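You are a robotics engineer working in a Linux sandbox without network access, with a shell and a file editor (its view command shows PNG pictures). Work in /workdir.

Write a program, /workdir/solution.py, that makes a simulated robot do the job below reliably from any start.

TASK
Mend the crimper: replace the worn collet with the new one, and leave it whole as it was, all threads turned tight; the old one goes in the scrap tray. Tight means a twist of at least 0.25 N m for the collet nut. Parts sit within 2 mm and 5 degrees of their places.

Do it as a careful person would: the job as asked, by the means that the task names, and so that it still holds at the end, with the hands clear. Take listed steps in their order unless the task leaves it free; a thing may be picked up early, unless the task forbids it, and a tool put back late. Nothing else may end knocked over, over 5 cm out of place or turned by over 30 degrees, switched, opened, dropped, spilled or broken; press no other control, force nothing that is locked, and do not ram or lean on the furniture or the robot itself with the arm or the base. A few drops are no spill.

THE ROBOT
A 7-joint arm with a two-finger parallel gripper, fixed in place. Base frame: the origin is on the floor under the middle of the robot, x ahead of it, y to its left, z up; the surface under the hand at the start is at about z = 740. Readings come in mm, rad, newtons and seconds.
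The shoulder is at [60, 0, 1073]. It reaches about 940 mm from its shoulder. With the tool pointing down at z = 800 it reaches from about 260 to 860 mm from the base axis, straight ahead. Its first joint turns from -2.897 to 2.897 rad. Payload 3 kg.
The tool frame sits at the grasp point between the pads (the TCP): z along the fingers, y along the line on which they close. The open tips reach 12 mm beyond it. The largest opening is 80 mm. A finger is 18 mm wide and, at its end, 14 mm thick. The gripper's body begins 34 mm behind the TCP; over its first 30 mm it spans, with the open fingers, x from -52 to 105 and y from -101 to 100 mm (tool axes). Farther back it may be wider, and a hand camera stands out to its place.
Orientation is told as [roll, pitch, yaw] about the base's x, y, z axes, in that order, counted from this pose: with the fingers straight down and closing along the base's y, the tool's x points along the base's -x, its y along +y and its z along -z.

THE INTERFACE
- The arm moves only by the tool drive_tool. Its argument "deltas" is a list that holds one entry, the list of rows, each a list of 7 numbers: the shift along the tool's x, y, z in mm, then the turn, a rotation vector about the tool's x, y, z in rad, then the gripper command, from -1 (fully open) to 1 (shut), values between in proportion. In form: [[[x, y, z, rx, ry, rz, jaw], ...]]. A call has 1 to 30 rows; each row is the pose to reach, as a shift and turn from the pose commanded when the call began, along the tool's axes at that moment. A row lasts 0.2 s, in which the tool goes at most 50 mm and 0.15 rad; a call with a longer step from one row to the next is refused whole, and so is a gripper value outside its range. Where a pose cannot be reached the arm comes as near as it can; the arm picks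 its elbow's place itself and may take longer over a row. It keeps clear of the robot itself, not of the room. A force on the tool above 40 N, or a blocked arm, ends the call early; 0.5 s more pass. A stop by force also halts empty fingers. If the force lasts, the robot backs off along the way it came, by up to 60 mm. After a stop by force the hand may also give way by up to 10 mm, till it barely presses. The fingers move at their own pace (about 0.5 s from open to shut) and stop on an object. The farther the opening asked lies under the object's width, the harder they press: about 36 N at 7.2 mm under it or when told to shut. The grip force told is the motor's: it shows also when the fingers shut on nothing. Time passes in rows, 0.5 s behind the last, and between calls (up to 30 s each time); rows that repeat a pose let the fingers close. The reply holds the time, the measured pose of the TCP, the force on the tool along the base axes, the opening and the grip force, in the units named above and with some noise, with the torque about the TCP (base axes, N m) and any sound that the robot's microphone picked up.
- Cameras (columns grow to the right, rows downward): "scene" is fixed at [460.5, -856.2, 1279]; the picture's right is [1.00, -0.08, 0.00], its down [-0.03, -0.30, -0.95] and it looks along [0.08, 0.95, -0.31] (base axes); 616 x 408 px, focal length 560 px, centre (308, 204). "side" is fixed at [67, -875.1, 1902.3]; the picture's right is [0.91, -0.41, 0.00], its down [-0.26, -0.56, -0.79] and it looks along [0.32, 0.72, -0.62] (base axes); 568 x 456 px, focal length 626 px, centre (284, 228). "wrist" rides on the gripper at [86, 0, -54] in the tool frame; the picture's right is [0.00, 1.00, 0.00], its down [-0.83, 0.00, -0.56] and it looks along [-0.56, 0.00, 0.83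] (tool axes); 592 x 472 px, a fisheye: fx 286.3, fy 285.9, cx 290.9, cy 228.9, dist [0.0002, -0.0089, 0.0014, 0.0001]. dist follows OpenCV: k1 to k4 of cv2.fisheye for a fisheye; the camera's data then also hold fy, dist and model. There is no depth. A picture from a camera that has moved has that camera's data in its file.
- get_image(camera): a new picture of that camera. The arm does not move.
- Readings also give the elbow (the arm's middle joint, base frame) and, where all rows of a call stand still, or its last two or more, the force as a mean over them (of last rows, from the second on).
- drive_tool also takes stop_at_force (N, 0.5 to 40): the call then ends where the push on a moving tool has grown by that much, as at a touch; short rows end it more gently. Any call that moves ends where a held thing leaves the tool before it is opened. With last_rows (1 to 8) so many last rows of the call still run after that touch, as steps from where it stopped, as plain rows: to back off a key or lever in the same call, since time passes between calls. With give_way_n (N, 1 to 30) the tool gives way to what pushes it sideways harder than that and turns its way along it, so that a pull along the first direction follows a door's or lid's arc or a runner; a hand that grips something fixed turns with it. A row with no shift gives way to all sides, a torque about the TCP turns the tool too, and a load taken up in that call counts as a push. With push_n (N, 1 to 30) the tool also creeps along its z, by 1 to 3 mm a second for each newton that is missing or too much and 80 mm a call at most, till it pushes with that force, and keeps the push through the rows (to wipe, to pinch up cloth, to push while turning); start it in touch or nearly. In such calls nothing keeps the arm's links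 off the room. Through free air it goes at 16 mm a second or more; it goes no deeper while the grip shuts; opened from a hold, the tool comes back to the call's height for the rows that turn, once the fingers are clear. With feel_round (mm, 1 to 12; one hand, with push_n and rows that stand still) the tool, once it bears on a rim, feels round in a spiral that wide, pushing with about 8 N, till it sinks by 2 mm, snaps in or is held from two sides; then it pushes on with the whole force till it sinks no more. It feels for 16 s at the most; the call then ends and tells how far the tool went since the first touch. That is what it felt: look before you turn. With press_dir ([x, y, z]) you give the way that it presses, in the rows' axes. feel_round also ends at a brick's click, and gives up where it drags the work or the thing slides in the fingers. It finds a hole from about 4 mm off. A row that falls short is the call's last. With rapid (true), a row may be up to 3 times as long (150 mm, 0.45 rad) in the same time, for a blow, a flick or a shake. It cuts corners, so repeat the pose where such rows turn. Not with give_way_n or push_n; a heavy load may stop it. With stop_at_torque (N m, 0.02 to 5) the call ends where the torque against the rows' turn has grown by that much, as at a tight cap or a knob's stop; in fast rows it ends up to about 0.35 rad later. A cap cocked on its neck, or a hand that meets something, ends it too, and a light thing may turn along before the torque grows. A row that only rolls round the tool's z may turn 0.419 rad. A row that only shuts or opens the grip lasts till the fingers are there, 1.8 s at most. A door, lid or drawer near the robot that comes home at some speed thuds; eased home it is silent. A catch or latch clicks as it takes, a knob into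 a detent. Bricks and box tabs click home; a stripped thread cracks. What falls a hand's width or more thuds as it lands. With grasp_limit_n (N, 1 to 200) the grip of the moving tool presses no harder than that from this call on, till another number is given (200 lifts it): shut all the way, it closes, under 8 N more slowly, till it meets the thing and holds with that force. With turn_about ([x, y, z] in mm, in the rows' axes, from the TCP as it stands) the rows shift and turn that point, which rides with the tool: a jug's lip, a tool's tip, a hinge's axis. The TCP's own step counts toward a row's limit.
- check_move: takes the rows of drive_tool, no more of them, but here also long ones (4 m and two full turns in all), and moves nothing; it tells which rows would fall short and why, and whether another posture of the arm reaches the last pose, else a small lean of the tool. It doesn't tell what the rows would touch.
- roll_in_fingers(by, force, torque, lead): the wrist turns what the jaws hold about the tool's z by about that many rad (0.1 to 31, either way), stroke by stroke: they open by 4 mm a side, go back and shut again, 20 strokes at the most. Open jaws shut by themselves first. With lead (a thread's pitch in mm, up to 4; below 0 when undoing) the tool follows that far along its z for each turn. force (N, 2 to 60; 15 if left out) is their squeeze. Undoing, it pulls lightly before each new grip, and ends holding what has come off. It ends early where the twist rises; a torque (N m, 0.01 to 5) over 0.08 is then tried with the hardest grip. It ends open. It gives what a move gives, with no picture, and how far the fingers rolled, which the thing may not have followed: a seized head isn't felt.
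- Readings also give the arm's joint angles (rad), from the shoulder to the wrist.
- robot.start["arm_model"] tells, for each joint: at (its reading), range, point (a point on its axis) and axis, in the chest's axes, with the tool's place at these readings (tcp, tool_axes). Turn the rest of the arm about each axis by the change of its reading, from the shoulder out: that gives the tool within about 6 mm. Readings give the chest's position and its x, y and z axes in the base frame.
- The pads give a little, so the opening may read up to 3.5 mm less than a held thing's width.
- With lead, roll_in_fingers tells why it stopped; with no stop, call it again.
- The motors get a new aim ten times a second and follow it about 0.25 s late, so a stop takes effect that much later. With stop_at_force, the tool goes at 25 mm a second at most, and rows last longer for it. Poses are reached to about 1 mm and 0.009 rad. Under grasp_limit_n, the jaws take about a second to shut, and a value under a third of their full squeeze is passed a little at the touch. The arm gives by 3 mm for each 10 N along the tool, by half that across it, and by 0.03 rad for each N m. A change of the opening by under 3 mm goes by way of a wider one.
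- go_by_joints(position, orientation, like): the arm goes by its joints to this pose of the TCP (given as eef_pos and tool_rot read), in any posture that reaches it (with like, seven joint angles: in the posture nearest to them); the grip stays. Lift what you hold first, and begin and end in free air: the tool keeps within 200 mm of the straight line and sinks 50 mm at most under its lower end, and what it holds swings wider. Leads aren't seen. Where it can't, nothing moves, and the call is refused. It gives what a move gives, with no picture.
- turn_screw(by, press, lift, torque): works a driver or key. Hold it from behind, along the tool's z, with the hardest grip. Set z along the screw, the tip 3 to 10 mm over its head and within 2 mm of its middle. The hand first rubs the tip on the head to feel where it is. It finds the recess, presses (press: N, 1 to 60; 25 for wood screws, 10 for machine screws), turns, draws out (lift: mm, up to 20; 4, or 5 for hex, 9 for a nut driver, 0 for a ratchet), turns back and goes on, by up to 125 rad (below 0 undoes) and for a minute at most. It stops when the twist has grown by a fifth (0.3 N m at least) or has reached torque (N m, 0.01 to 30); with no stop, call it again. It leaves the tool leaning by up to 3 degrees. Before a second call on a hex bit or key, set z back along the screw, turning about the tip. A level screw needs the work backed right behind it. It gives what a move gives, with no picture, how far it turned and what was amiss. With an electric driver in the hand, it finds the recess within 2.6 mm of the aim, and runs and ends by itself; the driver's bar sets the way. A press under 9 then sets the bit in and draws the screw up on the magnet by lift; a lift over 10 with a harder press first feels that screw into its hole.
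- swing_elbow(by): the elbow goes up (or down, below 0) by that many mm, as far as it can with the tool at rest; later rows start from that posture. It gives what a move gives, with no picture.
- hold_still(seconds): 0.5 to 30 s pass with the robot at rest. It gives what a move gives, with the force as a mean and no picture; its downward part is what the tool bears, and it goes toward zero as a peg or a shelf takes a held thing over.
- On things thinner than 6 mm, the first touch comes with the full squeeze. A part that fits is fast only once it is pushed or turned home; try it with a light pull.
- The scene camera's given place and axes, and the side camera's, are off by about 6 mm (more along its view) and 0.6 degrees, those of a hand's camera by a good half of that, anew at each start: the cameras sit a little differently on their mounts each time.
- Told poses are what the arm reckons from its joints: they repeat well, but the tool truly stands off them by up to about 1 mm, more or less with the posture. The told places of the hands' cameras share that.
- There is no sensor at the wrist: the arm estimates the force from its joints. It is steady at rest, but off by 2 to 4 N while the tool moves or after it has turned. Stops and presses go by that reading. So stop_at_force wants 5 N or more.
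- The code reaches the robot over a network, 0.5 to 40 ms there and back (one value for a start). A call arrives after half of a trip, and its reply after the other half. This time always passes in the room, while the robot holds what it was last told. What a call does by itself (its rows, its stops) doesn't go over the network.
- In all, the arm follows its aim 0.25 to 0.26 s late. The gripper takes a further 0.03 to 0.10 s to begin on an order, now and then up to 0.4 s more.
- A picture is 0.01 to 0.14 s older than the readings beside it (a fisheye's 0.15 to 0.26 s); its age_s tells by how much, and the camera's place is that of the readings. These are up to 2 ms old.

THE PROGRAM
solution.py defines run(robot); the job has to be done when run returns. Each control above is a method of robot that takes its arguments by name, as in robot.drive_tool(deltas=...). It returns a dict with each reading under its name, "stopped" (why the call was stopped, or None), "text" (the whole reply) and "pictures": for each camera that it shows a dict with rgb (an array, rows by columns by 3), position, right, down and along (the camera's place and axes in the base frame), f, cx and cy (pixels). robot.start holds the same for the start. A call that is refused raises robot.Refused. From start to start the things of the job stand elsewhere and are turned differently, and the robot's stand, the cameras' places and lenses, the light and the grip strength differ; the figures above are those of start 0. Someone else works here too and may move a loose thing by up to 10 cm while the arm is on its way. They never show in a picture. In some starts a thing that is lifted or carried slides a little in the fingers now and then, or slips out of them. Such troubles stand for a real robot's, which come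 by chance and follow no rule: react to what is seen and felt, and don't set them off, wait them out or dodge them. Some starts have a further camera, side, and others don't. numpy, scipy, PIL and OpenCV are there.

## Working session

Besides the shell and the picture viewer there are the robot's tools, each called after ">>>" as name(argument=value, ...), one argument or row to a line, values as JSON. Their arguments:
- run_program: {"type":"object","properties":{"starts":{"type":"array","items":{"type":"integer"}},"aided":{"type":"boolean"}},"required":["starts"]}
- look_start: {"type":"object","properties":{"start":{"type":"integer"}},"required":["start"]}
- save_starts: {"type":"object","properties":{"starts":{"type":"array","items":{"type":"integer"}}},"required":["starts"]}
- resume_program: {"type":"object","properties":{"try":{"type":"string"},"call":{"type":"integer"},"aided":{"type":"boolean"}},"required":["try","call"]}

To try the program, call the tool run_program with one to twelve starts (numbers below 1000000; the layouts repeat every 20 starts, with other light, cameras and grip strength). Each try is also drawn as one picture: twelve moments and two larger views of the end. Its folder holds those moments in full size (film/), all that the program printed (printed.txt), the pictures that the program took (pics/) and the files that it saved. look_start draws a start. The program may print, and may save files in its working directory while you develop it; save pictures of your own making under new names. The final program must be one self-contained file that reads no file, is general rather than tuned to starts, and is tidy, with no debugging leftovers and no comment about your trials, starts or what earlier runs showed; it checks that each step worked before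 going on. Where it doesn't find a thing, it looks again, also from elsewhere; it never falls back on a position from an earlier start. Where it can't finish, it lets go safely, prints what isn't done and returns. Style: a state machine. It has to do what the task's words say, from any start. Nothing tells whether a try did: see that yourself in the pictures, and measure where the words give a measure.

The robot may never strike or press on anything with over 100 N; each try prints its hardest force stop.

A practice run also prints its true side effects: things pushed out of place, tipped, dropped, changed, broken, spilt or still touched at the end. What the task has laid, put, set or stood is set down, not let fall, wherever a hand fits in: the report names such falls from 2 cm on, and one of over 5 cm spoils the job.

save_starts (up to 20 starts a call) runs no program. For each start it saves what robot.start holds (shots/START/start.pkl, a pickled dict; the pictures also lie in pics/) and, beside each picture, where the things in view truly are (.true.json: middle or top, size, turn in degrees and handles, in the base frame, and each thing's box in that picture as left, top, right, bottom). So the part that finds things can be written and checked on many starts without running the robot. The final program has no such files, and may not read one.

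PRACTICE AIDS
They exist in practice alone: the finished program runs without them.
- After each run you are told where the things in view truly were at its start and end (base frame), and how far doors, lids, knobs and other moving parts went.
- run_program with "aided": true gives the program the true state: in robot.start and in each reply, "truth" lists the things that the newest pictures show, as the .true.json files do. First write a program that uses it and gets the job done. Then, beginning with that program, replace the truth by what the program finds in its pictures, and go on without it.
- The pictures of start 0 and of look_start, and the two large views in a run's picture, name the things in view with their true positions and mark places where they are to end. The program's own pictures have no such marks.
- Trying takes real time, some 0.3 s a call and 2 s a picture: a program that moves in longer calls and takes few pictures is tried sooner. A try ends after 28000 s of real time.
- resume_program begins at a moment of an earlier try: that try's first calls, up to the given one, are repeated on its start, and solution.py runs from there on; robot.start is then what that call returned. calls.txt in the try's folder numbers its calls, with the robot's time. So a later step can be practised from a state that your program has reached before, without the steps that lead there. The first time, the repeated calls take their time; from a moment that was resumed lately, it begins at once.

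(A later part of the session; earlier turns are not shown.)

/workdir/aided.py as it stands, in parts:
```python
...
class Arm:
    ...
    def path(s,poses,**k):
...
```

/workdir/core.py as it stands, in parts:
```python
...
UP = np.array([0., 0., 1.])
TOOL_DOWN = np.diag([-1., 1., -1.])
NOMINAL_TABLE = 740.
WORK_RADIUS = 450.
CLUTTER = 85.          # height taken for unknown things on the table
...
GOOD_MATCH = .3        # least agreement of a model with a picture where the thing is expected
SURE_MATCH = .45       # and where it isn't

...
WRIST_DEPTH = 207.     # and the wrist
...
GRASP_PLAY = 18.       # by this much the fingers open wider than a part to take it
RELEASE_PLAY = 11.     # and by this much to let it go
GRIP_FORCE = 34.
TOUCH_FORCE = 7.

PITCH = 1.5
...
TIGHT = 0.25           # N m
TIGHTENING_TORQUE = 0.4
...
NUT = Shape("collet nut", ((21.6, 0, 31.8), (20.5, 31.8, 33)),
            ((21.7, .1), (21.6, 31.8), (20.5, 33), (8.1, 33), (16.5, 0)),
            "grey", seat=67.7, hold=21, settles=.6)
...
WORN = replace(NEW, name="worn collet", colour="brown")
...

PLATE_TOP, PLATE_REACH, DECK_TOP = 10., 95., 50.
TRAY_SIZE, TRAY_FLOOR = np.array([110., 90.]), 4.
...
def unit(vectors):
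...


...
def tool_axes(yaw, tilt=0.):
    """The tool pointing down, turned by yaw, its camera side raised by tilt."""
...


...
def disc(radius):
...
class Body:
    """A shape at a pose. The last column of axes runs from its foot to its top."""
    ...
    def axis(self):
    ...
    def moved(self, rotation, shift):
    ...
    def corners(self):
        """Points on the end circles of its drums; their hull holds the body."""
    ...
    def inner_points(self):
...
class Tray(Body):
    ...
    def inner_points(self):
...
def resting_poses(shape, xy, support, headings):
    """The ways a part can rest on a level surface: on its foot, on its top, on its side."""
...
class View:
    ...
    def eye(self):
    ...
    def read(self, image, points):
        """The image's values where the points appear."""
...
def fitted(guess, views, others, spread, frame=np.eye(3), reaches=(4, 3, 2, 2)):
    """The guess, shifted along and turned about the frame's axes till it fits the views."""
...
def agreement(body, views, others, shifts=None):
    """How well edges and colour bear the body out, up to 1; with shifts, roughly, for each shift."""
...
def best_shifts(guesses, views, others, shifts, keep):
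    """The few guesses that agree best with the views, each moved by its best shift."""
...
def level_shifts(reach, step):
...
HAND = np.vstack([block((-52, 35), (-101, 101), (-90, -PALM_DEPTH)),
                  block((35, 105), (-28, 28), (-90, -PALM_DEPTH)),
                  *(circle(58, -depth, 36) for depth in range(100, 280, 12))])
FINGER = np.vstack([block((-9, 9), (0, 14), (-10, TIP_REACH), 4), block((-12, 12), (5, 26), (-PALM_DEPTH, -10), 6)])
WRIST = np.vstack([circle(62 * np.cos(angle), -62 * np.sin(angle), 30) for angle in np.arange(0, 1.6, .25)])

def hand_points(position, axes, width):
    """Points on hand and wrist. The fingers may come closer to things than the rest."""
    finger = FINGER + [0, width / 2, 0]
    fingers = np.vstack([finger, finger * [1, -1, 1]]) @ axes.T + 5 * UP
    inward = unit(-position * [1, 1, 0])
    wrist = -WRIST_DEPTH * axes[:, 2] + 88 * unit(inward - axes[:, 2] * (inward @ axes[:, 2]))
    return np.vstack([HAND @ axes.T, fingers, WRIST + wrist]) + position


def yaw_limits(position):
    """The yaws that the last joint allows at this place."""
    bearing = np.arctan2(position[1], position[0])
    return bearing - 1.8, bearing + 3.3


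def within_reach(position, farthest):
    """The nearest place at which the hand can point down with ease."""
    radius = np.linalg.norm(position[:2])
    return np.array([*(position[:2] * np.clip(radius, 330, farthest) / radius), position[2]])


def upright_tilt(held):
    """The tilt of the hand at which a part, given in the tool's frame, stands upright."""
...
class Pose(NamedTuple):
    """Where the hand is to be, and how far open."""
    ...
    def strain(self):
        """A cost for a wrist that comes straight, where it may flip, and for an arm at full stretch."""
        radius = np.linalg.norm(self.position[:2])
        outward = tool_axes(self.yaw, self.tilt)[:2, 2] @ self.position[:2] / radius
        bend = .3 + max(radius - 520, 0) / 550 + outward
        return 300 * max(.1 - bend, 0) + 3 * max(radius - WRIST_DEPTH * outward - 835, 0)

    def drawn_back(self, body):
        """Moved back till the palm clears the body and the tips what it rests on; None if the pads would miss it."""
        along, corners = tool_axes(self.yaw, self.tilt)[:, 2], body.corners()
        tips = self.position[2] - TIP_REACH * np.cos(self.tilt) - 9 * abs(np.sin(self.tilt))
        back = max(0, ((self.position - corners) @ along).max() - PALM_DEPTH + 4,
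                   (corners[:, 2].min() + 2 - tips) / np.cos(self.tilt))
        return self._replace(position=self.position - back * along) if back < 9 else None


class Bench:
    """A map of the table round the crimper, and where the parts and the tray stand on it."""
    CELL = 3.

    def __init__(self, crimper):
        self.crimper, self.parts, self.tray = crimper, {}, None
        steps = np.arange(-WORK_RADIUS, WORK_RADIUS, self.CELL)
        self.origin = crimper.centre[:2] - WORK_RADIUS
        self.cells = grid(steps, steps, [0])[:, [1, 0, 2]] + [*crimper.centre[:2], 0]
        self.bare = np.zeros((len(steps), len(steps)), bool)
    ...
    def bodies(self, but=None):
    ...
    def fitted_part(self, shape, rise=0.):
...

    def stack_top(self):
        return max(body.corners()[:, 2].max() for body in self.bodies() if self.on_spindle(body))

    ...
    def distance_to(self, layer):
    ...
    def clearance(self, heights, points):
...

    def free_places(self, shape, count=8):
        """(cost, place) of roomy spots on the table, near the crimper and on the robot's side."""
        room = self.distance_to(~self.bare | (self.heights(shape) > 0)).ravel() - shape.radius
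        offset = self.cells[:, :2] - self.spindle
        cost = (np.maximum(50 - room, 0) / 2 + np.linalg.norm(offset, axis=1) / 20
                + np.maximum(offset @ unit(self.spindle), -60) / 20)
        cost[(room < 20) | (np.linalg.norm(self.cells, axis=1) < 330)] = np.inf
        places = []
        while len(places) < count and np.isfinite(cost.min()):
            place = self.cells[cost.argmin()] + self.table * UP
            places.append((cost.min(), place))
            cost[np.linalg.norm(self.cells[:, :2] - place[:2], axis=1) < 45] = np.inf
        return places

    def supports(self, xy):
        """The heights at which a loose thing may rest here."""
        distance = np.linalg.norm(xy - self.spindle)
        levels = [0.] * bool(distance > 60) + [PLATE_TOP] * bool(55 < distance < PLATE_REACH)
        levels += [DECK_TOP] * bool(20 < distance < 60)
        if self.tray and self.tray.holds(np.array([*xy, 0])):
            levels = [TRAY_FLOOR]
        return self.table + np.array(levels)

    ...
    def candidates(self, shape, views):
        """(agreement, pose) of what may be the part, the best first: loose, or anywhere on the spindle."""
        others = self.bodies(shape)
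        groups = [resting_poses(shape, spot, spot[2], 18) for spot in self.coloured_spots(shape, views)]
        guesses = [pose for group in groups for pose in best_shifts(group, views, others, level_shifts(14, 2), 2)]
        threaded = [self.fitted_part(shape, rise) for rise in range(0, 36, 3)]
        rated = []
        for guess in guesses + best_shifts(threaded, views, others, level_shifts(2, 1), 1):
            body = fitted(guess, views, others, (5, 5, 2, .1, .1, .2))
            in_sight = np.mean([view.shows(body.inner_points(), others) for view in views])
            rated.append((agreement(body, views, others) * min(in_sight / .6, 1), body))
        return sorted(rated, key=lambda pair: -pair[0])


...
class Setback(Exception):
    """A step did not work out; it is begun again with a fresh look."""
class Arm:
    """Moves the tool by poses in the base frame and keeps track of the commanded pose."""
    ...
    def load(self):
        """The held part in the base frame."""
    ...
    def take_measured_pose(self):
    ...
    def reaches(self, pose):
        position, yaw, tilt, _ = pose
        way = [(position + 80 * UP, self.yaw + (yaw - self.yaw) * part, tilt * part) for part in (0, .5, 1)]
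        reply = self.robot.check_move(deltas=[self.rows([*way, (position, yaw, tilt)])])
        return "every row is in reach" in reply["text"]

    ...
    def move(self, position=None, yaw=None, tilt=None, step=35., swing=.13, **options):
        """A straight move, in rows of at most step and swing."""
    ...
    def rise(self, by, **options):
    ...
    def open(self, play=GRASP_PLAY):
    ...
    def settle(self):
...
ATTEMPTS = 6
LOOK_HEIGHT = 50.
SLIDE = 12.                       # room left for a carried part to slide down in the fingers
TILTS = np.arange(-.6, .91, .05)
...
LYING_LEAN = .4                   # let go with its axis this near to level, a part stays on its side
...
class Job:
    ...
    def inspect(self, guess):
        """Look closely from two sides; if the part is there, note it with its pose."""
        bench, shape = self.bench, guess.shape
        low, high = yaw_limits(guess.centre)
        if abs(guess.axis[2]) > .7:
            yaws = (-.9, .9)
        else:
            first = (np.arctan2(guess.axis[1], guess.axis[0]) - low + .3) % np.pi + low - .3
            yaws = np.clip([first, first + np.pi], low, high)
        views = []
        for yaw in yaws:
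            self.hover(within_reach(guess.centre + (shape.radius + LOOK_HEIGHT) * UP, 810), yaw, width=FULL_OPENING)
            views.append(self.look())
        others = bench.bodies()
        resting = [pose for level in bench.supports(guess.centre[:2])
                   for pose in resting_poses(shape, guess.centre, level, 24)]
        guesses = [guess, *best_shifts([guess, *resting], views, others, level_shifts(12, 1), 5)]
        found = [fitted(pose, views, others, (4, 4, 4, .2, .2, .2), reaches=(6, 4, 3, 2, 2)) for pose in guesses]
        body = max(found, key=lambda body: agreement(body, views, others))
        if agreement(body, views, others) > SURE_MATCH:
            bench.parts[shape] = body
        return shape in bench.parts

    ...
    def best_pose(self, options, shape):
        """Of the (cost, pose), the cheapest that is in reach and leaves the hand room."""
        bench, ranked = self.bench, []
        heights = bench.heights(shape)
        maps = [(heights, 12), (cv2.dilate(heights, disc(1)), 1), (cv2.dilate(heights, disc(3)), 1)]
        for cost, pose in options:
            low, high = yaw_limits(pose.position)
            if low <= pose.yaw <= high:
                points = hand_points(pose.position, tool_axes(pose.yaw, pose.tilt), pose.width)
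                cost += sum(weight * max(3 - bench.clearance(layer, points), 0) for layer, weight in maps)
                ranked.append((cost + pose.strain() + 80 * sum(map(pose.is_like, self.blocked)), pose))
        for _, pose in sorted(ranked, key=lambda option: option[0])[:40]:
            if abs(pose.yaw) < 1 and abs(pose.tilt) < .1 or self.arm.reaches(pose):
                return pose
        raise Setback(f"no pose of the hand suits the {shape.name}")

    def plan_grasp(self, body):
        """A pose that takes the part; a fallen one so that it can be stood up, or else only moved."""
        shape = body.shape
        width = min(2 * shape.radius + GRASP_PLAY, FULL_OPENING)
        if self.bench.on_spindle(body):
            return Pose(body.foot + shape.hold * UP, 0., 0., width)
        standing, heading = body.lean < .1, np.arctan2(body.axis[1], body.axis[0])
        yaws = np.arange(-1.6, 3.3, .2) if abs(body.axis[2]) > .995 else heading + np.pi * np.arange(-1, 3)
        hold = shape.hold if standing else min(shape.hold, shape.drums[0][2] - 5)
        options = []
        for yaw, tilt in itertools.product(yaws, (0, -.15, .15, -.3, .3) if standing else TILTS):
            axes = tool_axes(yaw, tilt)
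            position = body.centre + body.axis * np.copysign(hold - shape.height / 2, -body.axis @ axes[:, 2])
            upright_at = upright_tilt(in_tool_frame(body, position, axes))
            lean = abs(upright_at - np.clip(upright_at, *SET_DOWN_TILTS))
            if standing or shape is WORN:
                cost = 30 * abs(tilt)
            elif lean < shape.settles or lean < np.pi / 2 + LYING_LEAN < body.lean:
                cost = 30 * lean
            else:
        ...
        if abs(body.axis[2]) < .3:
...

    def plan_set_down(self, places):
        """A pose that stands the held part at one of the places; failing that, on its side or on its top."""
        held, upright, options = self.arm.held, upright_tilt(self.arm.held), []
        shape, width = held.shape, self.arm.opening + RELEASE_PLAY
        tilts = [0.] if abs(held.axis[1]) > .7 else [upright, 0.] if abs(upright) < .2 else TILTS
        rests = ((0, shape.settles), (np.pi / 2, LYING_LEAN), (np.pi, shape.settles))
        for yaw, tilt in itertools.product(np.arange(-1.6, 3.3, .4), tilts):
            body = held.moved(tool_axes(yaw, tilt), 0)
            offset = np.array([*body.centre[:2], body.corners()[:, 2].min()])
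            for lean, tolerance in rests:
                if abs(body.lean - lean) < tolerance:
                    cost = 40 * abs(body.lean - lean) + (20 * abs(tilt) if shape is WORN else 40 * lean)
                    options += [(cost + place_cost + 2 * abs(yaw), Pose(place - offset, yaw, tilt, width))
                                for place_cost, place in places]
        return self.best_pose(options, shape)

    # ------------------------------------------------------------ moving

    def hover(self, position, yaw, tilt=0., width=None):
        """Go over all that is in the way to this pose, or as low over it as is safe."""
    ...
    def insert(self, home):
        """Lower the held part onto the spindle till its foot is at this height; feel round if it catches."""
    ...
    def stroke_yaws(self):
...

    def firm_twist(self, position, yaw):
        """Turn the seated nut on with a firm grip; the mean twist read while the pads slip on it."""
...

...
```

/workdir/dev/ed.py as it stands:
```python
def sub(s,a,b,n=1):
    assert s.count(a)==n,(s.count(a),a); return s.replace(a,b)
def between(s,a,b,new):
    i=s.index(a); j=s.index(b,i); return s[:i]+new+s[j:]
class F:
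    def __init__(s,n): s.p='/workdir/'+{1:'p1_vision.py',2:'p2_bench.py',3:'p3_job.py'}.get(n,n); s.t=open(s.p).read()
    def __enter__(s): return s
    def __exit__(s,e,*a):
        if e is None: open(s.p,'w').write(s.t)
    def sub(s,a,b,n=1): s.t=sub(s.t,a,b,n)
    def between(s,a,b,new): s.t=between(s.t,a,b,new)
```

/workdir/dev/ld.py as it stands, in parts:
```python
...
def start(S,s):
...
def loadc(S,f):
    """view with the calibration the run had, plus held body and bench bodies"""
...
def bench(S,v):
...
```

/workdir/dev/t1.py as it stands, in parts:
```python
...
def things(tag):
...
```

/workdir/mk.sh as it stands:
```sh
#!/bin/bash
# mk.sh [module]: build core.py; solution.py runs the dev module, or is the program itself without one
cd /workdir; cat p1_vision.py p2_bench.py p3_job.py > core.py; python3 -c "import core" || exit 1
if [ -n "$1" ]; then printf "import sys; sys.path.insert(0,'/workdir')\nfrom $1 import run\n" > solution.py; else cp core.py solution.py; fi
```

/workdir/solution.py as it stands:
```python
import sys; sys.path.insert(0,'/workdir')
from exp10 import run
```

```bash
cd /workdir && awk '/DROP new|DROP worn/{f=1} f' runs/033_start7/log.txt | grep -v "candidates\|^Done" | cut -c1-150 | head -70; python3 - <<'E'
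import pickle
for s in (0,3,7,12):
    r=pickle.load(open(f'/workdir/shots/{s}/start.pkl','rb')); m=r['arm_model']
    if s==0: print(m)
    print(r['chest position'], str(m)[:150])
E
```

```text
DROP worn collet [532.9 524.2 867.8]
Setback (put the worn collet in the scrap tray): the worn collet slipped out of the fingers
  #24 inspect [525.23 455.97 748.89] [ 0.77 -0.64 -0.  ] 0.70
  #24 search worn collet [525.02 456.44 749.44] [ 0.77 -0.64  0.  ] err [ 1.02 -0.56 -0.56] true tilt 90
  #25 locate worn collet [525.23 456.11 749.44] lean 1.57 0.52 err [ 1.23 -0.89 -0.56] true tilt 90
    take [-5.44  0.    5.18] [-0. -1. -0.] o 37.4 yaw 0.88 tilt 0.30
  #26 hold [-5.79 -0.14  5.17] -0.132 0.54 err [ 1.82 -1.35 -1.08] true tilt 90
    touch True foot [549.24 542.93 753.32] lean 1.57 yaw -0.80 tilt 0.00 t 274.3
  #27 locate worn collet [535.26 528.95 753.93] lean 1.57 0.71 err [ 0.26 -1.05 -0.07] true tilt 90
  #29 locate new collet [502.91 168.21 759.03] lean 0.00 0.74 err [-0.09  0.21  0.03] true tilt 0
    take [0.71 0.   9.87] [ 0.  0. -1.] o 19.0 yaw -1.40 tilt 0.00
DROP new collet [461.3 368.7 869.9]
Setback (fit the new collet): the new collet slipped out of the fingers
  #33 inspect [511.68 125.34 749.55] [ 0.23 -0.97  0.  ] 0.71
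  #33 search new collet [512.36 125.05 749.79] [ 0.2  -0.98 -0.  ] err [ 0.36 -0.95 -0.21] true tilt 90
  #34 locate new collet [512.82 124.88 749.79] lean 1.57 0.53 err [ 0.82 -1.12 -0.21] true tilt 90
  #35 locate new collet [512.76 124.74 749.79] lean 1.57 0.52 err [ 0.76 -1.26 -0.21] true tilt 90
    take [0.63 0.   8.25] [0.8 0.  0.6] o 19.2 yaw 1.78 tilt 0.65
  #36 hold [ 0.3  -0.2   8.24] 2.219 0.49 err [1.07 0.33 0.23] true tilt 90
    touch True foot [334.07 474.22 749.69] lean 1.57 yaw 2.00 tilt 0.65 t 360.0
  #37 locate new collet [341.21 455.92 749.93] lean 1.57 0.75 err [ 1.21 -1.08 -0.07] true tilt 90
    take [-0.5   0.    4.97] [0.98 0.   0.2 ] o 19.0 yaw 2.00 tilt 0.20
  #38 hold [-3.31 -0.04  7.46] 1.763 0.66 err [ 1.92 -1.4  -1.07] true tilt 88
    touch True foot [541.25 235.22 748.27] lean 1.56 yaw -0.40 tilt 0.20 t 388.8
  #39 locate new collet [521.76 242.77 749.93] lean 1.57 0.59 err [ 0.76 -1.23 -0.07] true tilt 90
    take [0.22 0.   5.27] [-0.  1.  0.] o 37.4 yaw 1.16 tilt -0.10
  #40 hold [ 0.27 -0.24  5.27] 2.339 0.61 err [ 0.57 -0.93  0.43] true tilt 91
    touch True foot [526.23 180.39 750.17] lean 1.57 yaw 0.40 tilt 0.00 t 415.5
  #41 locate new collet [516.75 196.65 749.93] lean 1.57 0.67 err [ 0.75 -0.35 -0.07] true tilt 90
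    take [0.36 0.   3.96] [ 1. -0.  0.] o 18.7 yaw -1.16 tilt 0.00
  #42 hold [ 0.29 -0.22  3.96] 1.573 0.60 err [ 0.56 -0.57 -0.46] true tilt 90
    touch True foot [539.61 235.35 750.04] lean 1.57 yaw -0.40 tilt 0.00 t 441.8
Setback (fit the new collet): the new collet doesn't stand
  #43 locate new collet [520.72 240.6  749.93] lean 1.57 0.71 err [ 0.72 -0.4  -0.07] true tilt 90
  #44 locate new collet [520.87 240.35 749.93] lean 1.57 0.66 err [ 0.87 -0.65 -0.07] true tilt 90
    take [0.46 0.   4.07] [ 1. -0. -0.] o 18.7 yaw -0.40 tilt 0.00
  #45 hold [ 0.45 -0.13  4.07] 1.569 0.61 err [ 1.14 -1.65  0.13] true tilt 90
    touch True foot [539.01 235.68 750.03] lean 1.57 yaw -0.40 tilt 0.00 t 468.0
  #46 locate new collet [520.39 241.33 749.93] lean 1.57 0.66 err [ 0.39 -0.67 -0.07] true tilt 90
    take [0.75 0.   3.87] [1. 0. 0.] o 18.7 yaw -0.41 tilt 0.00
  #47 hold [ 0.73 -0.19  3.87] 1.573 0.61 err [ 1.16 -0.59  0.73] true tilt 90
    touch True foot [538.68 235.78 750.13] lean 1.57 yaw -0.40 tilt 0.00 t 490.4
  #48 locate new collet [518.45 237.39 749.93] lean 1.57 0.66 err [ 0.45 -0.61 -0.07] true tilt 90
    take [0.38 0.   3.97] [1. 0. 0.] o 18.7 yaw -0.40 tilt 0.00
  #49 hold [ 0.1  -0.13  3.96] 1.573 0.58 err [ 0.37 -0.87 -0.26] true tilt 90
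    touch True foot [539.59 235.5  749.84] lean 1.57 yaw -0.40 tilt 0.00 t 513.0
  #50 locate new collet [522.95 245.62 749.93] lean 1.57 0.62 err [ 0.95 -1.38 -0.07] true tilt 90
    take [0.9  0.   4.22] [1.   0.   0.05] o 18.7 yaw -0.40 tilt 0.05
  #51 hold [ 0.74 -0.15  4.22] 1.622 0.64 err [ 0.36 -1.07 -0.27] true tilt 90
    touch True foot [539.39 235.7  749.83] lean 1.57 yaw -0.40 tilt 0.05 t 535.5
Setback (fit the new collet): the new collet doesn't stand
  #52 locate new collet [522.78 246.59 749.93] lean 1.57 0.68 err [ 0.78 -0.41 -0.07] true tilt 90
  #53 locate new collet [523.03 246.24 749.93] lean 1.57 0.65 err [ 1.03 -0.76 -0.07] true tilt 90
    take [0.58 0.   4.4 ] [1.   0.   0.05] o 18.7 yaw -0.39 tilt 0.05
  #54 hold [ 0.78 -0.23  4.4 ] 1.618 0.62 err [ 0.7  -0.73 -0.56] true tilt 90
    touch True foot [538.92 235.51 750.14] lean 1.57 yaw -0.40 tilt 0.05 t 561.7
  #55 locate new collet [520.37 240.88 749.93] lean 1.57 0.66 err [ 0.37 -1.12 -0.07] true tilt 90
    take [0.28 0.   4.17] [1. 0. 0.] o 18.7 yaw -0.40 tilt 0.00
  #56 hold [-0.01 -0.2   4.16] 1.573 0.60 err [ 1.13 -0.97 -0.56] true tilt 90
    touch True foot [538.75 235.96 749.97] lean 1.57 yaw -0.40 tilt 0.00 t 584.4
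  #57 locate new collet [520.39 241.63 749.93] lean 1.57 0.68 err [ 0.39 -1.37 -0.07] true tilt 90
    take [0.48 0.   3.87] [1. 0. 0.] o 18.7 yaw -0.39 tilt 0.00
  #58 hold [-2.4  -0.24  5.37] 1.589 0.65 err [ 3.33 -2.23 -1.57] true tilt 90
    touch True foot [541.23 234.31 748.93] lean 1.59 yaw -0.40 tilt 0.00 t 607.0
  #59 locate new collet [520.21 240.31 749.93] lean 1.57 0.65 err [ 0.21 -0.69 -0.07] true tilt 90
    take [-0.    0.    3.87] [ 1.  0. -0.] o 18.7 yaw -0.40 tilt 0.00
  #60 hold [-0.16 -0.1   3.87] 1.569 0.59 err [ 0.32 -1.26  0.43] true tilt 90
    touch True foot [539.11 235.52 749.93] lean 1.57 yaw -0.40 tilt 0.00 t 629.8
Setback (fit the new collet): the new collet doesn't stand
  #61 locate new collet [522.53 245.42 749.93] lean 1.57 0.64 err [ 0.53 -0.58 -0.07] true tilt 90
{'at': [0.82572, -0.04922, 0.00262, 2.25444, 0.00035, 0.93742, 0.82868], 'range': [[-2.86234, 2.86234], [-1.72788, 1.72788], [-2.86234, 2.86234], [0.10472, 3.03687], [-2.86234, 2.86234], [-0.57596, 3.12414], [-3.64774, 2.07694]], 'point': [[60.0, 0.0, 0.0], [60.0, 0.0, 0.0], [49.5, -11.4, 315.6], [105.2, 49.3, 319.7], [347.3, 313.2, 158.5], [347.3, 313.2, 158.5], [406.7, 378.0, 51.4]], 'axis': [[0.0, 0.0, 1.0], [-0.7351, 0.678, 0.0], [-0.0333, -0.0361, 0.9988], [-0.7369, 0.676, -0.0001], [0.5445, 0.5935, -0.5927], [-0.7368, 0.6762, 0.0001], [-0.0008, -0.0007, -1.0]], 'slides': [False, False, False, False, False, False, False], 'tcp': [406.7, 377.9, -48.6], 'tool_axes': [[-1.0, 0.0004, 0.0008], [0.0004, 1.0, -0.0007], [-0.0008, -0.0007, -1.0]]}
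[0.2, -0.1, 1073.1] {'at': [0.82572, -0.04922, 0.00262, 2.25444, 0.00035, 0.93742, 0.82868], 'range': [[-2.86234, 2.86234], [-1.72788, 1.72788], [-2.86234, 2.86234], [0.1
[-0.0, 0.0, 1073.1] {'at': [0.78854, -0.30107, 0.00506, 2.4857, 0.00262, 0.95522, 0.79098], 'range': [[-2.86234, 2.86234], [-1.72788, 1.72788], [-2.86234, 2.86234], [0.10
[-0.1, -0.1, 1073.0] {'at': [0.84387, -0.03578, 0.0103, 2.2314, -0.00244, 0.94702, 0.85853], 'range': [[-2.86234, 2.86234], [-1.72788, 1.72788], [-2.86234, 2.86234], [0.10
[0.0, 0.1, 1072.7] {'at': [0.28868, -0.31224, 0.01414, 2.51886, 0.00628, 0.93707, 0.29863], 'range': [[-2.86234, 2.86234], [-1.72788, 1.72788], [-2.86234, 2.86234], [0.1
```

```bash
cd /workdir && grep -h "BREAK" runs/*/printed.txt runs/*/log.txt 2>/dev/null | sort -u | cut -c1-260; grep -H "Twist" runs/*/printed.txt | sed 's/.printed.txt:Twist on the collet nut://; s/runs.//; s/ N m//' | tr '\n' ';' | cut -c1-2500; echo; grep -n "roll\|Twist" runs/033_start9/log.txt | cut -c1-220
```

```text
BREAKAWAY from -108.0 [(8.5, 0.0), (8.4, 0.0), (13.0, 1.0), (17.6, 1.0), (21.1, 1.0), (25.6, 1.0), (34.3, 18.0), (43.1, 46.0)]
BREAKAWAY from -90.0 [(9.7, 25.0), (11.0, 54.0)]
023_start0 0.43;023_start3 0.41;023_start4 0.48;023_start6 0.43;025_start13 0.34;025_start14 0.42;025_start15 0.42;025_start18 0.35;025_start2 0.48;025_start5 0.38;025_start7 0.28;025_start7 0.39;025_start8 0.35;026_start11 0.28;026_start11 0.47;026_start15 0.43;026_start16 0.42;026_start18 0.43;029_start0 0.25;029_start0 0.49;029_start1 0.46;029_start12 0.37;033_start10 0.38;033_start13 0.41;033_start4 0.40;033_start6 0.46;033_start7 0.40;033_start9 0.22;033_start9 0.29;033_start9 0.28;033_start9 0.34;034_start20 0.28;034_start20 0.44;034_start21 0.34;034_start22 0.39;034_start23 0.45;034_start25 0.40;034_start26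 0.31;034_start27 0.34;

77:    roll 17.802 None [610.1, 369.2, 831.5] [-0.002, 0.0, -1.761] 
78:    roll 1.99 the twist at the wrist rose to the torque asked for [610.3, 369.4, 831.0] [0.0, 0.003, 0.844] 
79:Twist on the collet nut: 0.22 N m
80:    roll 5.149 the twist at the wrist rose to the torque asked for [615.4, 374.0, 832.7] [-0.005, -0.009, 0.751] 
81:Twist on the collet nut: 0.29 N m
82:    roll 9.25 None [611.6, 370.5, 831.8] [-0.002, 0.005, 0.197] 
83:    roll 3.037 the twist at the wrist rose to the torque asked for [609.7, 369.1, 835.8] [0.0, -0.007, 0.166] 
84:Twist on the collet nut: 0.28 N m
85:    roll 0.541 the twist at the wrist rose to the torque asked for [609.1, 369.5, 828.4] [-0.002, -0.005, -0.183] 
86:Twist on the collet nut: 0.34 N m
```

```bash
cd /workdir && for r in 034_start20 034_start26 033_start9 034_start23; do echo $r $(grep roll_in runs/$r/calls.txt | tr '\n' ';'); done; cat > exp10.py <<'E'
import sys; sys.path.insert(0,'/workdir')
import numpy as np, core as S, re
np.set_printoptions(precision=2,suppress=True,linewidth=200)
def run(robot):
    arm=S.Arm(robot); print(arm.position,arm.yaw,arm.tilt,arm.opening)
    def tr():
        r=robot.get_image(camera='scene'); t={x['name']:x for x in r['truth']}
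        if 'collet nut' not in t: t={x['name']:x for x in robot.get_image(camera='wrist')['truth']}
        return t['collet nut']
    t=tr(); P=np.array(t['centre'])+[0,0,4.5]; print(t['centre'],t['yaw'])
    arm.width=61.; y=S.yaw_limits(P)[0]+.3+1.3
    for grip in (0,34,34,200,0):
        arm.move(P,y+.4,0.)
        if grip: arm.width=0.; arm.move(grasp_limit_n=grip)
        tw=[];ff=[]
        for i in range(8):
            arm.move(yaw=arm.yaw-.1,swing=.06,stop_at_force=30); tw.append(arm.reading['wrist_torque'][2]); ff.append(np.linalg.norm(arm.reading['force']))
        g=arm.reading['grip_force']; arm.settle(); st=arm.reading['wrist_torque'][2]
        arm.width=61.; arm.move(); arm.settle()
        print(grip,g,np.array(tw),'still',st,'open',arm.reading['wrist_torque'][2],'F %.1f'%max(ff),'nut',tr()['yaw'])
E
./mk.sh exp10
```

```text
034_start20 255 422.3 s roll_in_fingers;257 493.4 s roll_in_fingers;259 551.2 s roll_in_fingers;261 581.3 s roll_in_fingers;274 610.2 s roll_in_fingers;
034_start26 258 415.1 s roll_in_fingers;260 444.9 s roll_in_fingers;
033_start9 375 597.9 s roll_in_fingers;377 627.8 s roll_in_fingers;390 699.8 s roll_in_fingers;403 777.0 s roll_in_fingers;405 831.3 s roll_in_fingers;418 861.0 s roll_in_fingers;
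034_start23 256 413.4 s roll_in_fingers;258 450.9 s roll_in_fingers;
```

>>> resume_program(
  try="033_start9",
  call=377,
  aided=true,
)

```text
start 9: the program ran to its end; ended at 708 s after 69 calls; force stops 0; side effects: none; picture: runs/036_start9/film.png
truly, at the start (base frame, mm): new collet middle [681.0, 278.0, 759.0], turned 56.0 degrees; collet nut middle [610.0, 370.0, 824.0], turned -90.0 degrees; finger guard middle [610.0, 370.0, 819.0], turned -90.0 degrees; scrap top [680.0, 525.0, 744.0], turned -90.0 degrees; red plug middle [609.0, -2.0, 746.0], turned -90.0 degrees; green plug middle [609.0, -58.0, 746.0], turned -90.0 degrees; red air hose middle [493.0, 40.0, 743.0]; green air hose middle [493.0, -100.0, 743.0]; red plug middle [609.0, 82.0, 746.0], turned -90.0 degrees; green plug middle [609.0, -142.0, 746.0], turned -90.0 degrees
truly, at the end (base frame, mm): new collet middle [610.0, 370.0, 820.0], turned -55.0 degrees; collet nut middle [610.0, 370.0, 824.0], turned 9.0 degrees; finger guard middle [506.0, 237.0, 769.0], turned -102.0 degrees; worn collet middle [681.0, 525.0, 754.0], turned 90.0 degrees; scrap top [680.0, 525.0, 744.0], turned -90.0 degrees; scrap tray middle [680.0, 525.0, 755.0], turned -90.0 degrees; leaflet middle [866.0, 272.0, 873.0], turned -88.0 degrees; red plug middle [609.0, 82.0, 746.0], turned -90.0 degrees; red air hose middle [493.0, 40.0, 743.0]; red plug middle [609.0, -2.0, 746.0], turned -90.0 degrees; green plug middle [609.0, -58.0, 746.0], turned -90.0 degrees
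[610.3 369.4 831.1] 0.845 0.002999999999999999 64.3
[610.0, 370.0, 824.0] 17.0
0 0.0 [-0.12  0.05 -0.09  0.09  0.01 -0.09 -0.01  0.02] still -0.02 open -0.05 F 3.0 nut 17.0
34 30.2 [0.54 0.29 0.07 0.6  0.5  0.38 0.04 0.62] still 0.3 open 0.06 F 5.1 nut 12.0
34 30.4 [0.36 0.26 0.28 0.54 0.37 0.15 0.12 0.34] still 0.64 open -0.05 F 6.7 nut 11.0
200 30.6 [0.23 0.46 0.17 0.83 0.57 0.39 0.23 0.52] still 0.6 open 0.03 F 5.9 nut 9.0
0 0.0 [-0.07  0.09 -0.06 -0.11  0.05  0.   -0.07  0.03] still 0.03 open 0.05 F 2.3 nut 9.0
```

>>> resume_program(
  try="034_start20",
  call=261,
  aided=true,
)

```text
start 20: the program ran to its end; ended at 659 s after 69 calls; force stops 1, the hardest at 40 N; side effects: none; picture: runs/037_start20/film.png
truly, at the start (base frame, mm): new collet middle [517.0, 241.0, 759.0], turned 42.0 degrees; collet nut middle [610.0, 320.0, 824.0], turned -90.0 degrees; finger guard middle [610.0, 320.0, 819.0], turned -90.0 degrees; scrap top [643.0, 145.0, 744.0], turned 95.0 degrees; red air hose middle [493.0, -10.0, 743.0]; red plug middle [609.0, 32.0, 746.0], turned -90.0 degrees; red plug middle [609.0, -52.0, 746.0], turned -90.0 degrees; scrap tray middle [643.0, 145.0, 755.0], turned 95.0 degrees; green air hose middle [493.0, -150.0, 743.0]; green plug middle [609.0, -108.0, 746.0], turned -90.0 degrees
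truly, at the end (base frame, mm): new collet middle [610.0, 320.0, 820.0], turned 42.0 degrees; collet nut middle [610.0, 320.0, 824.0], turned 7.0 degrees; finger guard middle [466.0, 323.0, 769.0], turned -90.0 degrees; worn collet middle [643.0, 144.0, 763.0], turned -113.0 degrees; scrap top [644.0, 145.0, 744.0], turned 95.0 degrees; scrap tray middle [644.0, 145.0, 755.0], turned 95.0 degrees; leaflet middle [870.0, 232.0, 873.0], turned -80.0 degrees; red plug middle [609.0, 32.0, 746.0], turned -90.0 degrees; red air hose middle [493.0, -10.0, 743.0]; red plug middle [609.0, -52.0, 746.0], turned -90.0 degrees; green plug middle [609.0, -108.0, 746.0], turned -90.0 degrees
[610.1 319.8 842.3] 1.086 -0.005000000000000001 64.4
[610.0, 320.0, 824.0] 9.0
0 0.0 [-0.08  0.19 -0.25  0.21 -0.08  0.03 -0.13  0.12] still 0.12 open 0.09 F 4.2 nut 9.0
34 32.1 [ 0.45  0.59  0.27  0.45  0.5   0.45 -0.39  0.4 ] still 0.59 open 0.04 F 3.6 nut 8.0
34 31.3 [0.32 0.57 0.05 0.49 0.62 0.57 0.   0.24] still 0.21 open 0.06 F 6.5 nut 7.0
200 32.2 [ 0.49  0.39  0.49  0.05  0.39  0.42  0.32 -0.15] still -0.54 open -0.11 F 6.5 nut 7.0
0 0.0 [ 0.   -0.01  0.1  -0.07  0.02 -0.04  0.   -0.09] still -0.12 open -0.11 F 3.4 nut 7.0
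```

```bash
cd /workdir && cat > dev/s2.py <<'E'
import sys,re; sys.path.insert(0,'/workdir/dev')
from ld import *; import core as S
from multiprocessing import Pool
def one(a):
    run,n,c,ax=a
    fs=[glob.glob(f'{run}/x_{k:03d}_inspect.png') for k in (n-1,n)]
    if not all(fs): return
    vs=[loadc(S,f[0]) for f in fs]; v=vs[1]
    if v.d['bench']['bare'].size*8<89000: S.WORK_RADIUS=400.
    else: S.WORK_RADIUS=450.
    b=bench(S,v); miss=[s for s in (S.GUARD,S.NUT,S.RING,S.NEW,S.WORN) if s not in b.parts]
    if len(miss)!=1: return
    sh=miss[0]; ax=S.unit(np.array(ax)); x=S.unit(np.cross(ax,[.3,.5,.8])); g=S.Body(sh,np.array(c),np.c_[x,np.cross(ax,x),ax])
    others=b.bodies()
    resting=[p for l in b.supports(g.centre[:2]) for p in S.resting_poses(sh,g.centre,l,24)]
    gs=[g,*S.best_shifts([g,*resting],vs,others,S.level_shifts(12,1),5)]
    fd=[S.fitted(p,vs,others,(4,4,4,.2,.2,.2),reaches=(6,4,3,2,2)) for p in gs]
    body=max(fd,key=lambda x:S.agreement(x,vs,others))
    t={**vs[0].truth,**v.truth}.get(sh.name); err=np.linalg.norm(body.centre-t['centre']) if t else 999
    return run.split('/')[-1],n,sh.name,S.agreement(body,vs,others),[S.agreement(body,[w],others) for w in vs],err,body.centre-[*b.spindle,b.table],body.lean,body.corners()[:,2].min()-b.table
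jobs=[]
for run in sorted(glob.glob(sys.argv[1])):
    try: L=open(run+'/log.txt').read()
    except: continue
    for m in re.finditer(r'#(\d+) inspect \[(.*?)\] \[(.*?)\]',L): jobs.append((run,int(m[1]),list(map(float,m[2].split())),list(map(float,m[3].split()))))
R=[r for r in Pool(8).map(one,jobs) if r]
print('true',np.sort([r[3] for r in R if r[5]<6]))
print('true min single',np.sort([min(r[4]) for r in R if r[5]<6])[:15])
for r in sorted(R,key=lambda r:-r[3]):
    if r[5]>=6 and r[3]>.36 or r[5]<6 and r[3]<.56: print(r[0],r[1],r[2],'%.2f'%r[3],np.array(r[4]),'err %.0f'%r[5],np.round(r[6]),'lean %.2f low %.0f'%r[7:])
E
nproc; time python3 dev/s2.py 'runs/0[23][0-9]_*' 2>&1 | tail -40
```

```text
2
true [0.52 0.6  0.64 0.64 0.65 0.67 0.68 0.68 0.7  0.7  0.71 0.71 0.71 0.72 0.72 0.72 0.72 0.73 0.73 0.74 0.74 0.74 0.76 0.76 0.78 0.78 0.81 0.85 0.85 0.85 0.86 0.86 0.86 0.87 0.87 0.88 0.88 0.88 0.88
 0.88 0.88 0.89 0.89 0.9  0.93 0.94 0.94]
true min single [0.45 0.46 0.59 0.6  0.6  0.63 0.64 0.64 0.68 0.68 0.68 0.68 0.69 0.7  0.7 ]
033_start14 171 collet nut 0.62 [0.71 0.4 ] err 745 [-33.  45.  21.] lean 1.55 low -1
033_start14 38 collet nut 0.61 [0.7  0.39] err 744 [-32.  45.  20.] lean 1.56 low -2
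033_start14 79 collet nut 0.61 [0.68 0.44] err 745 [-33.  45.  21.] lean 1.56 low -1
033_start14 62 collet nut 0.60 [0.67 0.43] err 744 [-32.  45.  20.] lean 1.55 low -2
033_start14 188 collet nut 0.60 [0.69 0.38] err 743 [-35.  46.  18.] lean 1.56 low -3
033_start14 120 collet nut 0.59 [0.71 0.33] err 743 [-42.  45.  18.] lean 1.56 low -3
033_start14 135 collet nut 0.59 [0.68 0.36] err 745 [-35.  45.  21.] lean 1.56 low -1
033_start14 154 collet nut 0.58 [0.7  0.32] err 744 [-43.  45.  20.] lean 1.56 low -2
023_start2 62 new collet 0.52 [0.45 0.57] err 1 [187. -42.   9.] lean 1.54 low -2
033_start17 87 finger guard 0.48 [0.41 0.56] err 2573 [ 199. -148.   27.] lean 1.65 low -5
033_start17 21 finger guard 0.48 [0.49 0.48] err 2573 [ 199. -150.   30.] lean 1.63 low -0
033_start14 103 collet nut 0.47 [0.18 0.6 ] err 741 [ 48. -46.  20.] lean 1.57 low -2
033_start17 120 finger guard 0.45 [0.48 0.43] err 2573 [ 200. -152.   32.] lean 1.51 low 1
033_start14 92 collet nut 0.45 [0.38 0.52] err 800 [ 226. -209.   25.] lean 1.52 low 3
033_start14 75 collet nut 0.45 [0.39 0.5 ] err 798 [ 226. -210.   23.] lean 1.51 low 0
033_start17 37 finger guard 0.43 [0.39 0.47] err 2573 [ 200. -149.   30.] lean 1.50 low -1
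033_start14 114 collet nut 0.43 [0.4  0.45] err 799 [ 226. -210.   23.] lean 1.50 low 1
033_start14 131 collet nut 0.42 [0.38 0.46] err 797 [ 226. -211.   22.] lean 1.53 low -0
033_start17 127 finger guard 0.42 [0.37 0.46] err 2592 [ 224. -155.   32.] lean 1.53 low 2
033_start14 167 collet nut 0.41 [0.39 0.43] err 799 [ 226. -210.   24.] lean 1.51 low 2
033_start14 184 collet nut 0.40 [0.38 0.42] err 798 [ 226. -210.   23.] lean 1.52 low 0
033_start14 56 collet nut 0.40 [0.4 0.4] err 798 [ 226. -211.   23.] lean 1.53 low 1
033_start17 139 finger guard 0.40 [0.49 0.28] err 2586 [ 224. -168.   28.] lean 1.66 low -4
033_start14 32 collet nut 0.40 [0.42 0.38] err 798 [ 226. -210.   23.] lean 1.51 low 0
033_start14 101 collet nut 0.39 [0.61 0.16] err 885 [ 364. -341.   23.] lean 1.28 low -3
033_start17 53 finger guard 0.38 [0.48 0.24] err 2564 [ 198. -164.   25.] lean 1.68 low -7
033_start14 182 collet nut 0.38 [0.02 0.71] err 836 [ 265. -304.   25.] lean 1.85 low -0
033_start17 108 finger guard 0.38 [0.48 0.23] err 2565 [ 198. -164.   26.] lean 1.68 low -6
033_start14 67 collet nut 0.38 [0.58 0.18] err 808 [-133.  258.   21.] lean 1.50 low -2
033_start14 165 collet nut 0.37 [0.03 0.69] err 848 [ 253. -359.   21.] lean 1.61 low -1
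033_start14 116 collet nut 0.37 [0.03 0.7 ] err 847 [ 253. -358.   21.] lean 1.58 low -1
033_start14 148 collet nut 0.37 [0.26 0.43] err 800 [ 227. -210.   25.] lean 1.55 low 3
033_start14 30 collet nut 0.37 [0.01 0.7 ] err 835 [ 257. -305.   26.] lean 1.85 low 1
033_start17 77 finger guard 0.37 [0.47 0.22] err 2564 [ 198. -165.   27.] lean 1.67 low -5
033_start14 73 collet nut 0.36 [0.  0.7] err 847 [ 251. -359.   21.] lean 1.61 low -1
real	0m51.593s
user	1m38.973s
sys	0m1.575s
```

```bash
cd /workdir && cat > /tmp/e.py <<'E'
import sys; sys.path.insert(0,'/workdir/dev')
from ed import F
with F(1) as f:
    f.sub("SURE_MATCH = .45       # and where it isn't","SURE_MATCH = .5        # and where it isn't")
    f.sub("NOMINAL_TABLE = 740.\n","SHOULDER = np.array([60., 0., 1073.])\nNOMINAL_TABLE = 740.\n")
    f.sub("PLATE_TOP, PLATE_REACH, DECK_TOP = 10., 95., 50.","PLATE_TOP, PLATE_REACH, DECK_TOP, DECK_RADIUS = 10., 95., 50., 55.")
with F(2) as f:
    f.between("def hand_points(","def yaw_limits(",'''def wrist_centre(position, axes):
    inward = unit((SHOULDER - position) * [1, 1, 0])
    return position - WRIST_DEPTH * axes[:, 2] + 88 * unit(inward - axes[:, 2] * (inward @ axes[:, 2]))


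def hand_points(position, axes, width):
    """Points on hand and wrist. The fingers may come closer to things than the rest."""
    finger = FINGER + [0, width / 2, 0]
    fingers = np.vstack([finger, finger * [1, -1, 1]]) @ axes.T + 5 * UP
    return np.vstack([HAND @ axes.T + position, fingers + position, WRIST + wrist_centre(position, axes)])


''')
    f.sub("np.clip(radius, 330, farthest)","np.clip(radius, 370, farthest)")
    f.between('        """A cost for a wrist that comes straight','    def drawn_back','''        """A cost for a wrist that comes straight, where it may flip, and for an arm folded up or at full stretch."""
        axes, radius = tool_axes(self.yaw, self.tilt), np.linalg.norm(self.position[:2])
        bend = .3 + max(radius - 520, 0) / 550 + axes[:2, 2] @ self.position[:2] / radius
        stretch = np.linalg.norm(wrist_centre(self.position + LOOK_HEIGHT * UP, axes) - SHOULDER)
        return 300 * max(.1 - bend, 0) + 3 * max(stretch - 690, 0) + max(220 - stretch, 0)

''')
    f.sub('''class Bench:
    """A map''','''def righting_poses(body):
    """Poses of the hand that lean over the top of a lying part, so that it can be stood up."""
    heading = np.arctan2(body.axis[1], body.axis[0])
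    return [Pose(body.centre + 4 * UP, heading + turns * np.pi, -.4 if turns % 2 else .7, 2 * body.shape.radius + GRASP_PLAY)
            for turns in range(-1, 3)]


class Bench:
    """A map''')
    f.sub('''    def stack_top(self):''','''    def within_crimper(self, body):
        points = body.inner_points() - self.crimper.foot
        return ((np.linalg.norm(points[:, :2], axis=1) < DECK_RADIUS - 2) & (points[:, 2] < DECK_TOP - 2)).any()

    def stack_top(self):''')
    f.between('    def free_places(','        cost[(room < 20)','''    def hindrance(self, shape):
        """A function that rates a pose of the hand at this part: by its strain and how near it comes to things."""
        heights = self.heights(shape)
        maps = [(heights, 12), (cv2.dilate(heights, disc(1)), 1), (cv2.dilate(heights, disc(3)), 1)]

        def rate(pose):
            low, high = yaw_limits(pose.position)
            if not low <= pose.yaw <= high:
                return np.inf
            points = hand_points(pose.position, tool_axes(pose.yaw, pose.tilt), pose.width)
            return pose.strain() + sum(weight * max(3 - self.clearance(layer, points), 0) for layer, weight in maps)

        return rate

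    def free_places(self, shape, count=8):
        """(cost, place) of roomy spots on the table: near the crimper, on the robot's side, far from the edges."""
        room = self.distance_to(~self.bare | (self.heights(shape) > 0)).ravel() - shape.radius
        offset = self.cells[:, :2] - self.spindle
        cost = (np.maximum(50 - room, 0) / 2 + np.linalg.norm(offset, axis=1) / 20
                + np.maximum(offset @ unit(self.spindle), -60) / 20
                + np.maximum(220 - self.distance_to(self.beyond).ravel(), 0) / 12)
''')
    f.sub("(np.linalg.norm(self.cells, axis=1) < 330)","(np.linalg.norm(self.cells, axis=1) < 370)")
    f.sub("bool(distance > 60) + [PLATE_TOP] * bool(55 < distance < PLATE_REACH)\n        levels += [DECK_TOP] * bool(20 < distance < 60)",
          "bool(distance > DECK_RADIUS + 5) + [PLATE_TOP] * bool(DECK_RADIUS < distance < PLATE_REACH)\n        levels += [DECK_TOP] * bool(20 < distance < DECK_RADIUS + 5)")
    f.sub('''            rated.append((agreement(body, views, others) * min(in_sight / .6, 1), body))''','''            if not self.within_crimper(body):
                rated.append((agreement(body, views, others) * min(in_sight / .6, 1), body))''')
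    f.between('        way = [(position + 80 * UP','        reply = self.robot.check_move','''        start, over = [*self.position, self.yaw, self.tilt], [*(position + LOOK_HEIGHT * UP), yaw, tilt]
        way = [(pose[:3], *pose[3:]) for pose in np.linspace(start, over, 4)[1:]]
''')
with F(1) as f:
    f.sub("GRIP_FORCE = 34.\n","LOOK_HEIGHT = 50.      # the hand looks from this far over the pose that it is going to\nGRIP_FORCE = 34.\n")
with F(3) as f:
    f.sub("LOOK_HEIGHT = 50.\n","")
    f.sub('''        if agreement(body, views, others) > SURE_MATCH:
            bench.parts[shape] = body''','''        if agreement(body, views, others) > SURE_MATCH and not bench.within_crimper(body):
            bench.parts[shape] = body''')
    f.between('        bench, ranked = self.bench, []','    def plan_grasp','''        hindrance, refused = self.bench.hindrance(shape), []
        rated = [(cost + hindrance(pose) + 80 * sum(map(pose.is_like, self.blocked)), pose) for cost, pose in options]
        for cost, pose in sorted(rated, key=lambda option: option[0]):
            if np.isinf(cost) or len(refused) > 40:
                break
            if not any(map(pose.is_like, refused)):
                if self.arm.reaches(pose):
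                    return pose
                refused.append(pose)
        raise Setback(f"no pose of the hand suits the {shape.name}")

''')
    f.between('''        held, upright, options = self.arm.held''','''    # ------------------------------------------------------------ moving''','''        held, upright, options = self.arm.held, upright_tilt(self.arm.held), []
        shape, width, hindrance = held.shape, self.arm.opening + RELEASE_PLAY, self.bench.hindrance(held.shape)
        tilts = [0.] if abs(held.axis[1]) > .7 else [upright, 0.] if abs(upright) < .2 else TILTS
        rests = ((0, shape.settles), (np.pi / 2, LYING_LEAN), (np.pi, shape.settles))
        for yaw, tilt, (lean, tolerance) in itertools.product(np.arange(-1.6, 3.3, .4), tilts, rests):
            body = held.moved(tool_axes(yaw, tilt), 0)
            if abs(body.lean - lean) > tolerance:
                continue
            offset = np.array([*body.centre[:2], body.corners()[:, 2].min()])
            for cost, place in places:
                cost += 2 * abs(yaw) + 40 * abs(body.lean - lean) + (20 * abs(tilt) if shape is WORN else 40 * lean)
                if lean == np.pi / 2 and shape is not WORN:
                    cost += min(50, *map(hindrance, righting_poses(body.moved(np.eye(3), place - offset))))
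                options.append((cost, Pose(place - offset, yaw, tilt, width)))
        return self.best_pose(options, shape)

''')
    f.between('''    def firm_twist(''','''def run(robot)''','''    def firm_twist(self, position):
        """Turn the nut on with a firm grip; the twist that it bears while the pads slip on it."""
        arm, twists = self.arm, []
        arm.move(position, self.stroke_yaws()[1] - .3, 0.)
        self.grip(NUT)
        while len(twists) < 17 and arm.move(yaw=arm.yaw - .1, swing=.06, stop_at_force=30):
            twists.append(arm.reading["wrist_torque"][2])
        arm.open()
        return np.median(twists[1:]) if len(twists) > 8 else 0.

    def tighten(self):
        """Run the nut down till the twist rises, then make sure of that twist with a stroke of its own."""
        arm, bench = self.arm, self.bench
        seated = bench.fitted_part(NUT)
        position = seated.foot + NUT.hold * UP
        for by in (20, *[6] * 7):
            arm.move([*position[:2], max(arm.position[2], position[2])], np.mean(self.stroke_yaws()), 0.)
            arm.reading = self.robot.roll_in_fingers(by=by, torque=TIGHTENING_TORQUE, lead=PITCH)
            arm.take_measured_pose()
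            if by == 20 and not arm.reading["stopped"]:
                continue
            twist = self.firm_twist(position)
            print(f"Twist on the collet nut: {twist:.2f} N m")
            if twist > 1.2 * TIGHT:
                bench.parts[NUT] = seated
                arm.rise(LOOK_HEIGHT, step=15)
                return
        raise Setback("the collet nut doesn't come tight")


''')
E
python3 /tmp/e.py && ./mk.sh harness
```

```text
(no output)
```

```bash
cd /workdir && cp dev/core_ctx4.py core.py && cat solution.py
```

```text
import sys; sys.path.insert(0,'/workdir')
from harness import run
```

>>> run_program(
  starts=[24],
  aided=true,
)

```text
start 24: the program ran to its end; ended at 523 s after 312 calls; force stops 0; side effects: none; picture: runs/038_start24/film.png
truly, at the start (base frame, mm): new collet middle [496.0, 69.0, 759.0], turned -113.0 degrees; collet nut middle [510.0, 170.0, 824.0], turned -90.0 degrees; finger guard middle [510.0, 170.0, 819.0], turned -90.0 degrees; scrap top [580.0, 325.0, 744.0], turned -90.0 degrees; red plug middle [509.0, -118.0, 746.0], turned -90.0 degrees; red air hose middle [393.0, -160.0, 743.0]; red plug middle [509.0, -202.0, 746.0], turned -90.0 degrees; green plug middle [509.0, -258.0, 746.0], turned -90.0 degrees; green air hose middle [393.0, -300.0, 743.0]; green plug middle [509.0, -342.0, 746.0], turned -90.0 degrees
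truly, at the end (base frame, mm): new collet middle [510.0, 170.0, 820.0], turned -171.0 degrees; collet nut middle [510.0, 170.0, 824.0], turned 22.0 degrees; finger guard middle [510.0, 170.0, 819.0], turned -90.0 degrees; worn collet middle [579.0, 326.0, 763.0], turned -90.0 degrees; scrap top [580.0, 325.0, 744.0], turned -90.0 degrees; scrap tray middle [580.0, 325.0, 755.0], turned -90.0 degrees; red plug middle [509.0, -118.0, 746.0], turned -90.0 degrees; red air hose middle [393.0, -160.0, 743.0]; leaflet middle [787.0, 99.0, 873.0], turned -93.0 degrees; red plug middle [509.0, -202.0, 746.0], turned -90.0 degrees
Twist on the collet nut: 0.40 N m
sounds ['pop', 'snap'] cpu 20
```

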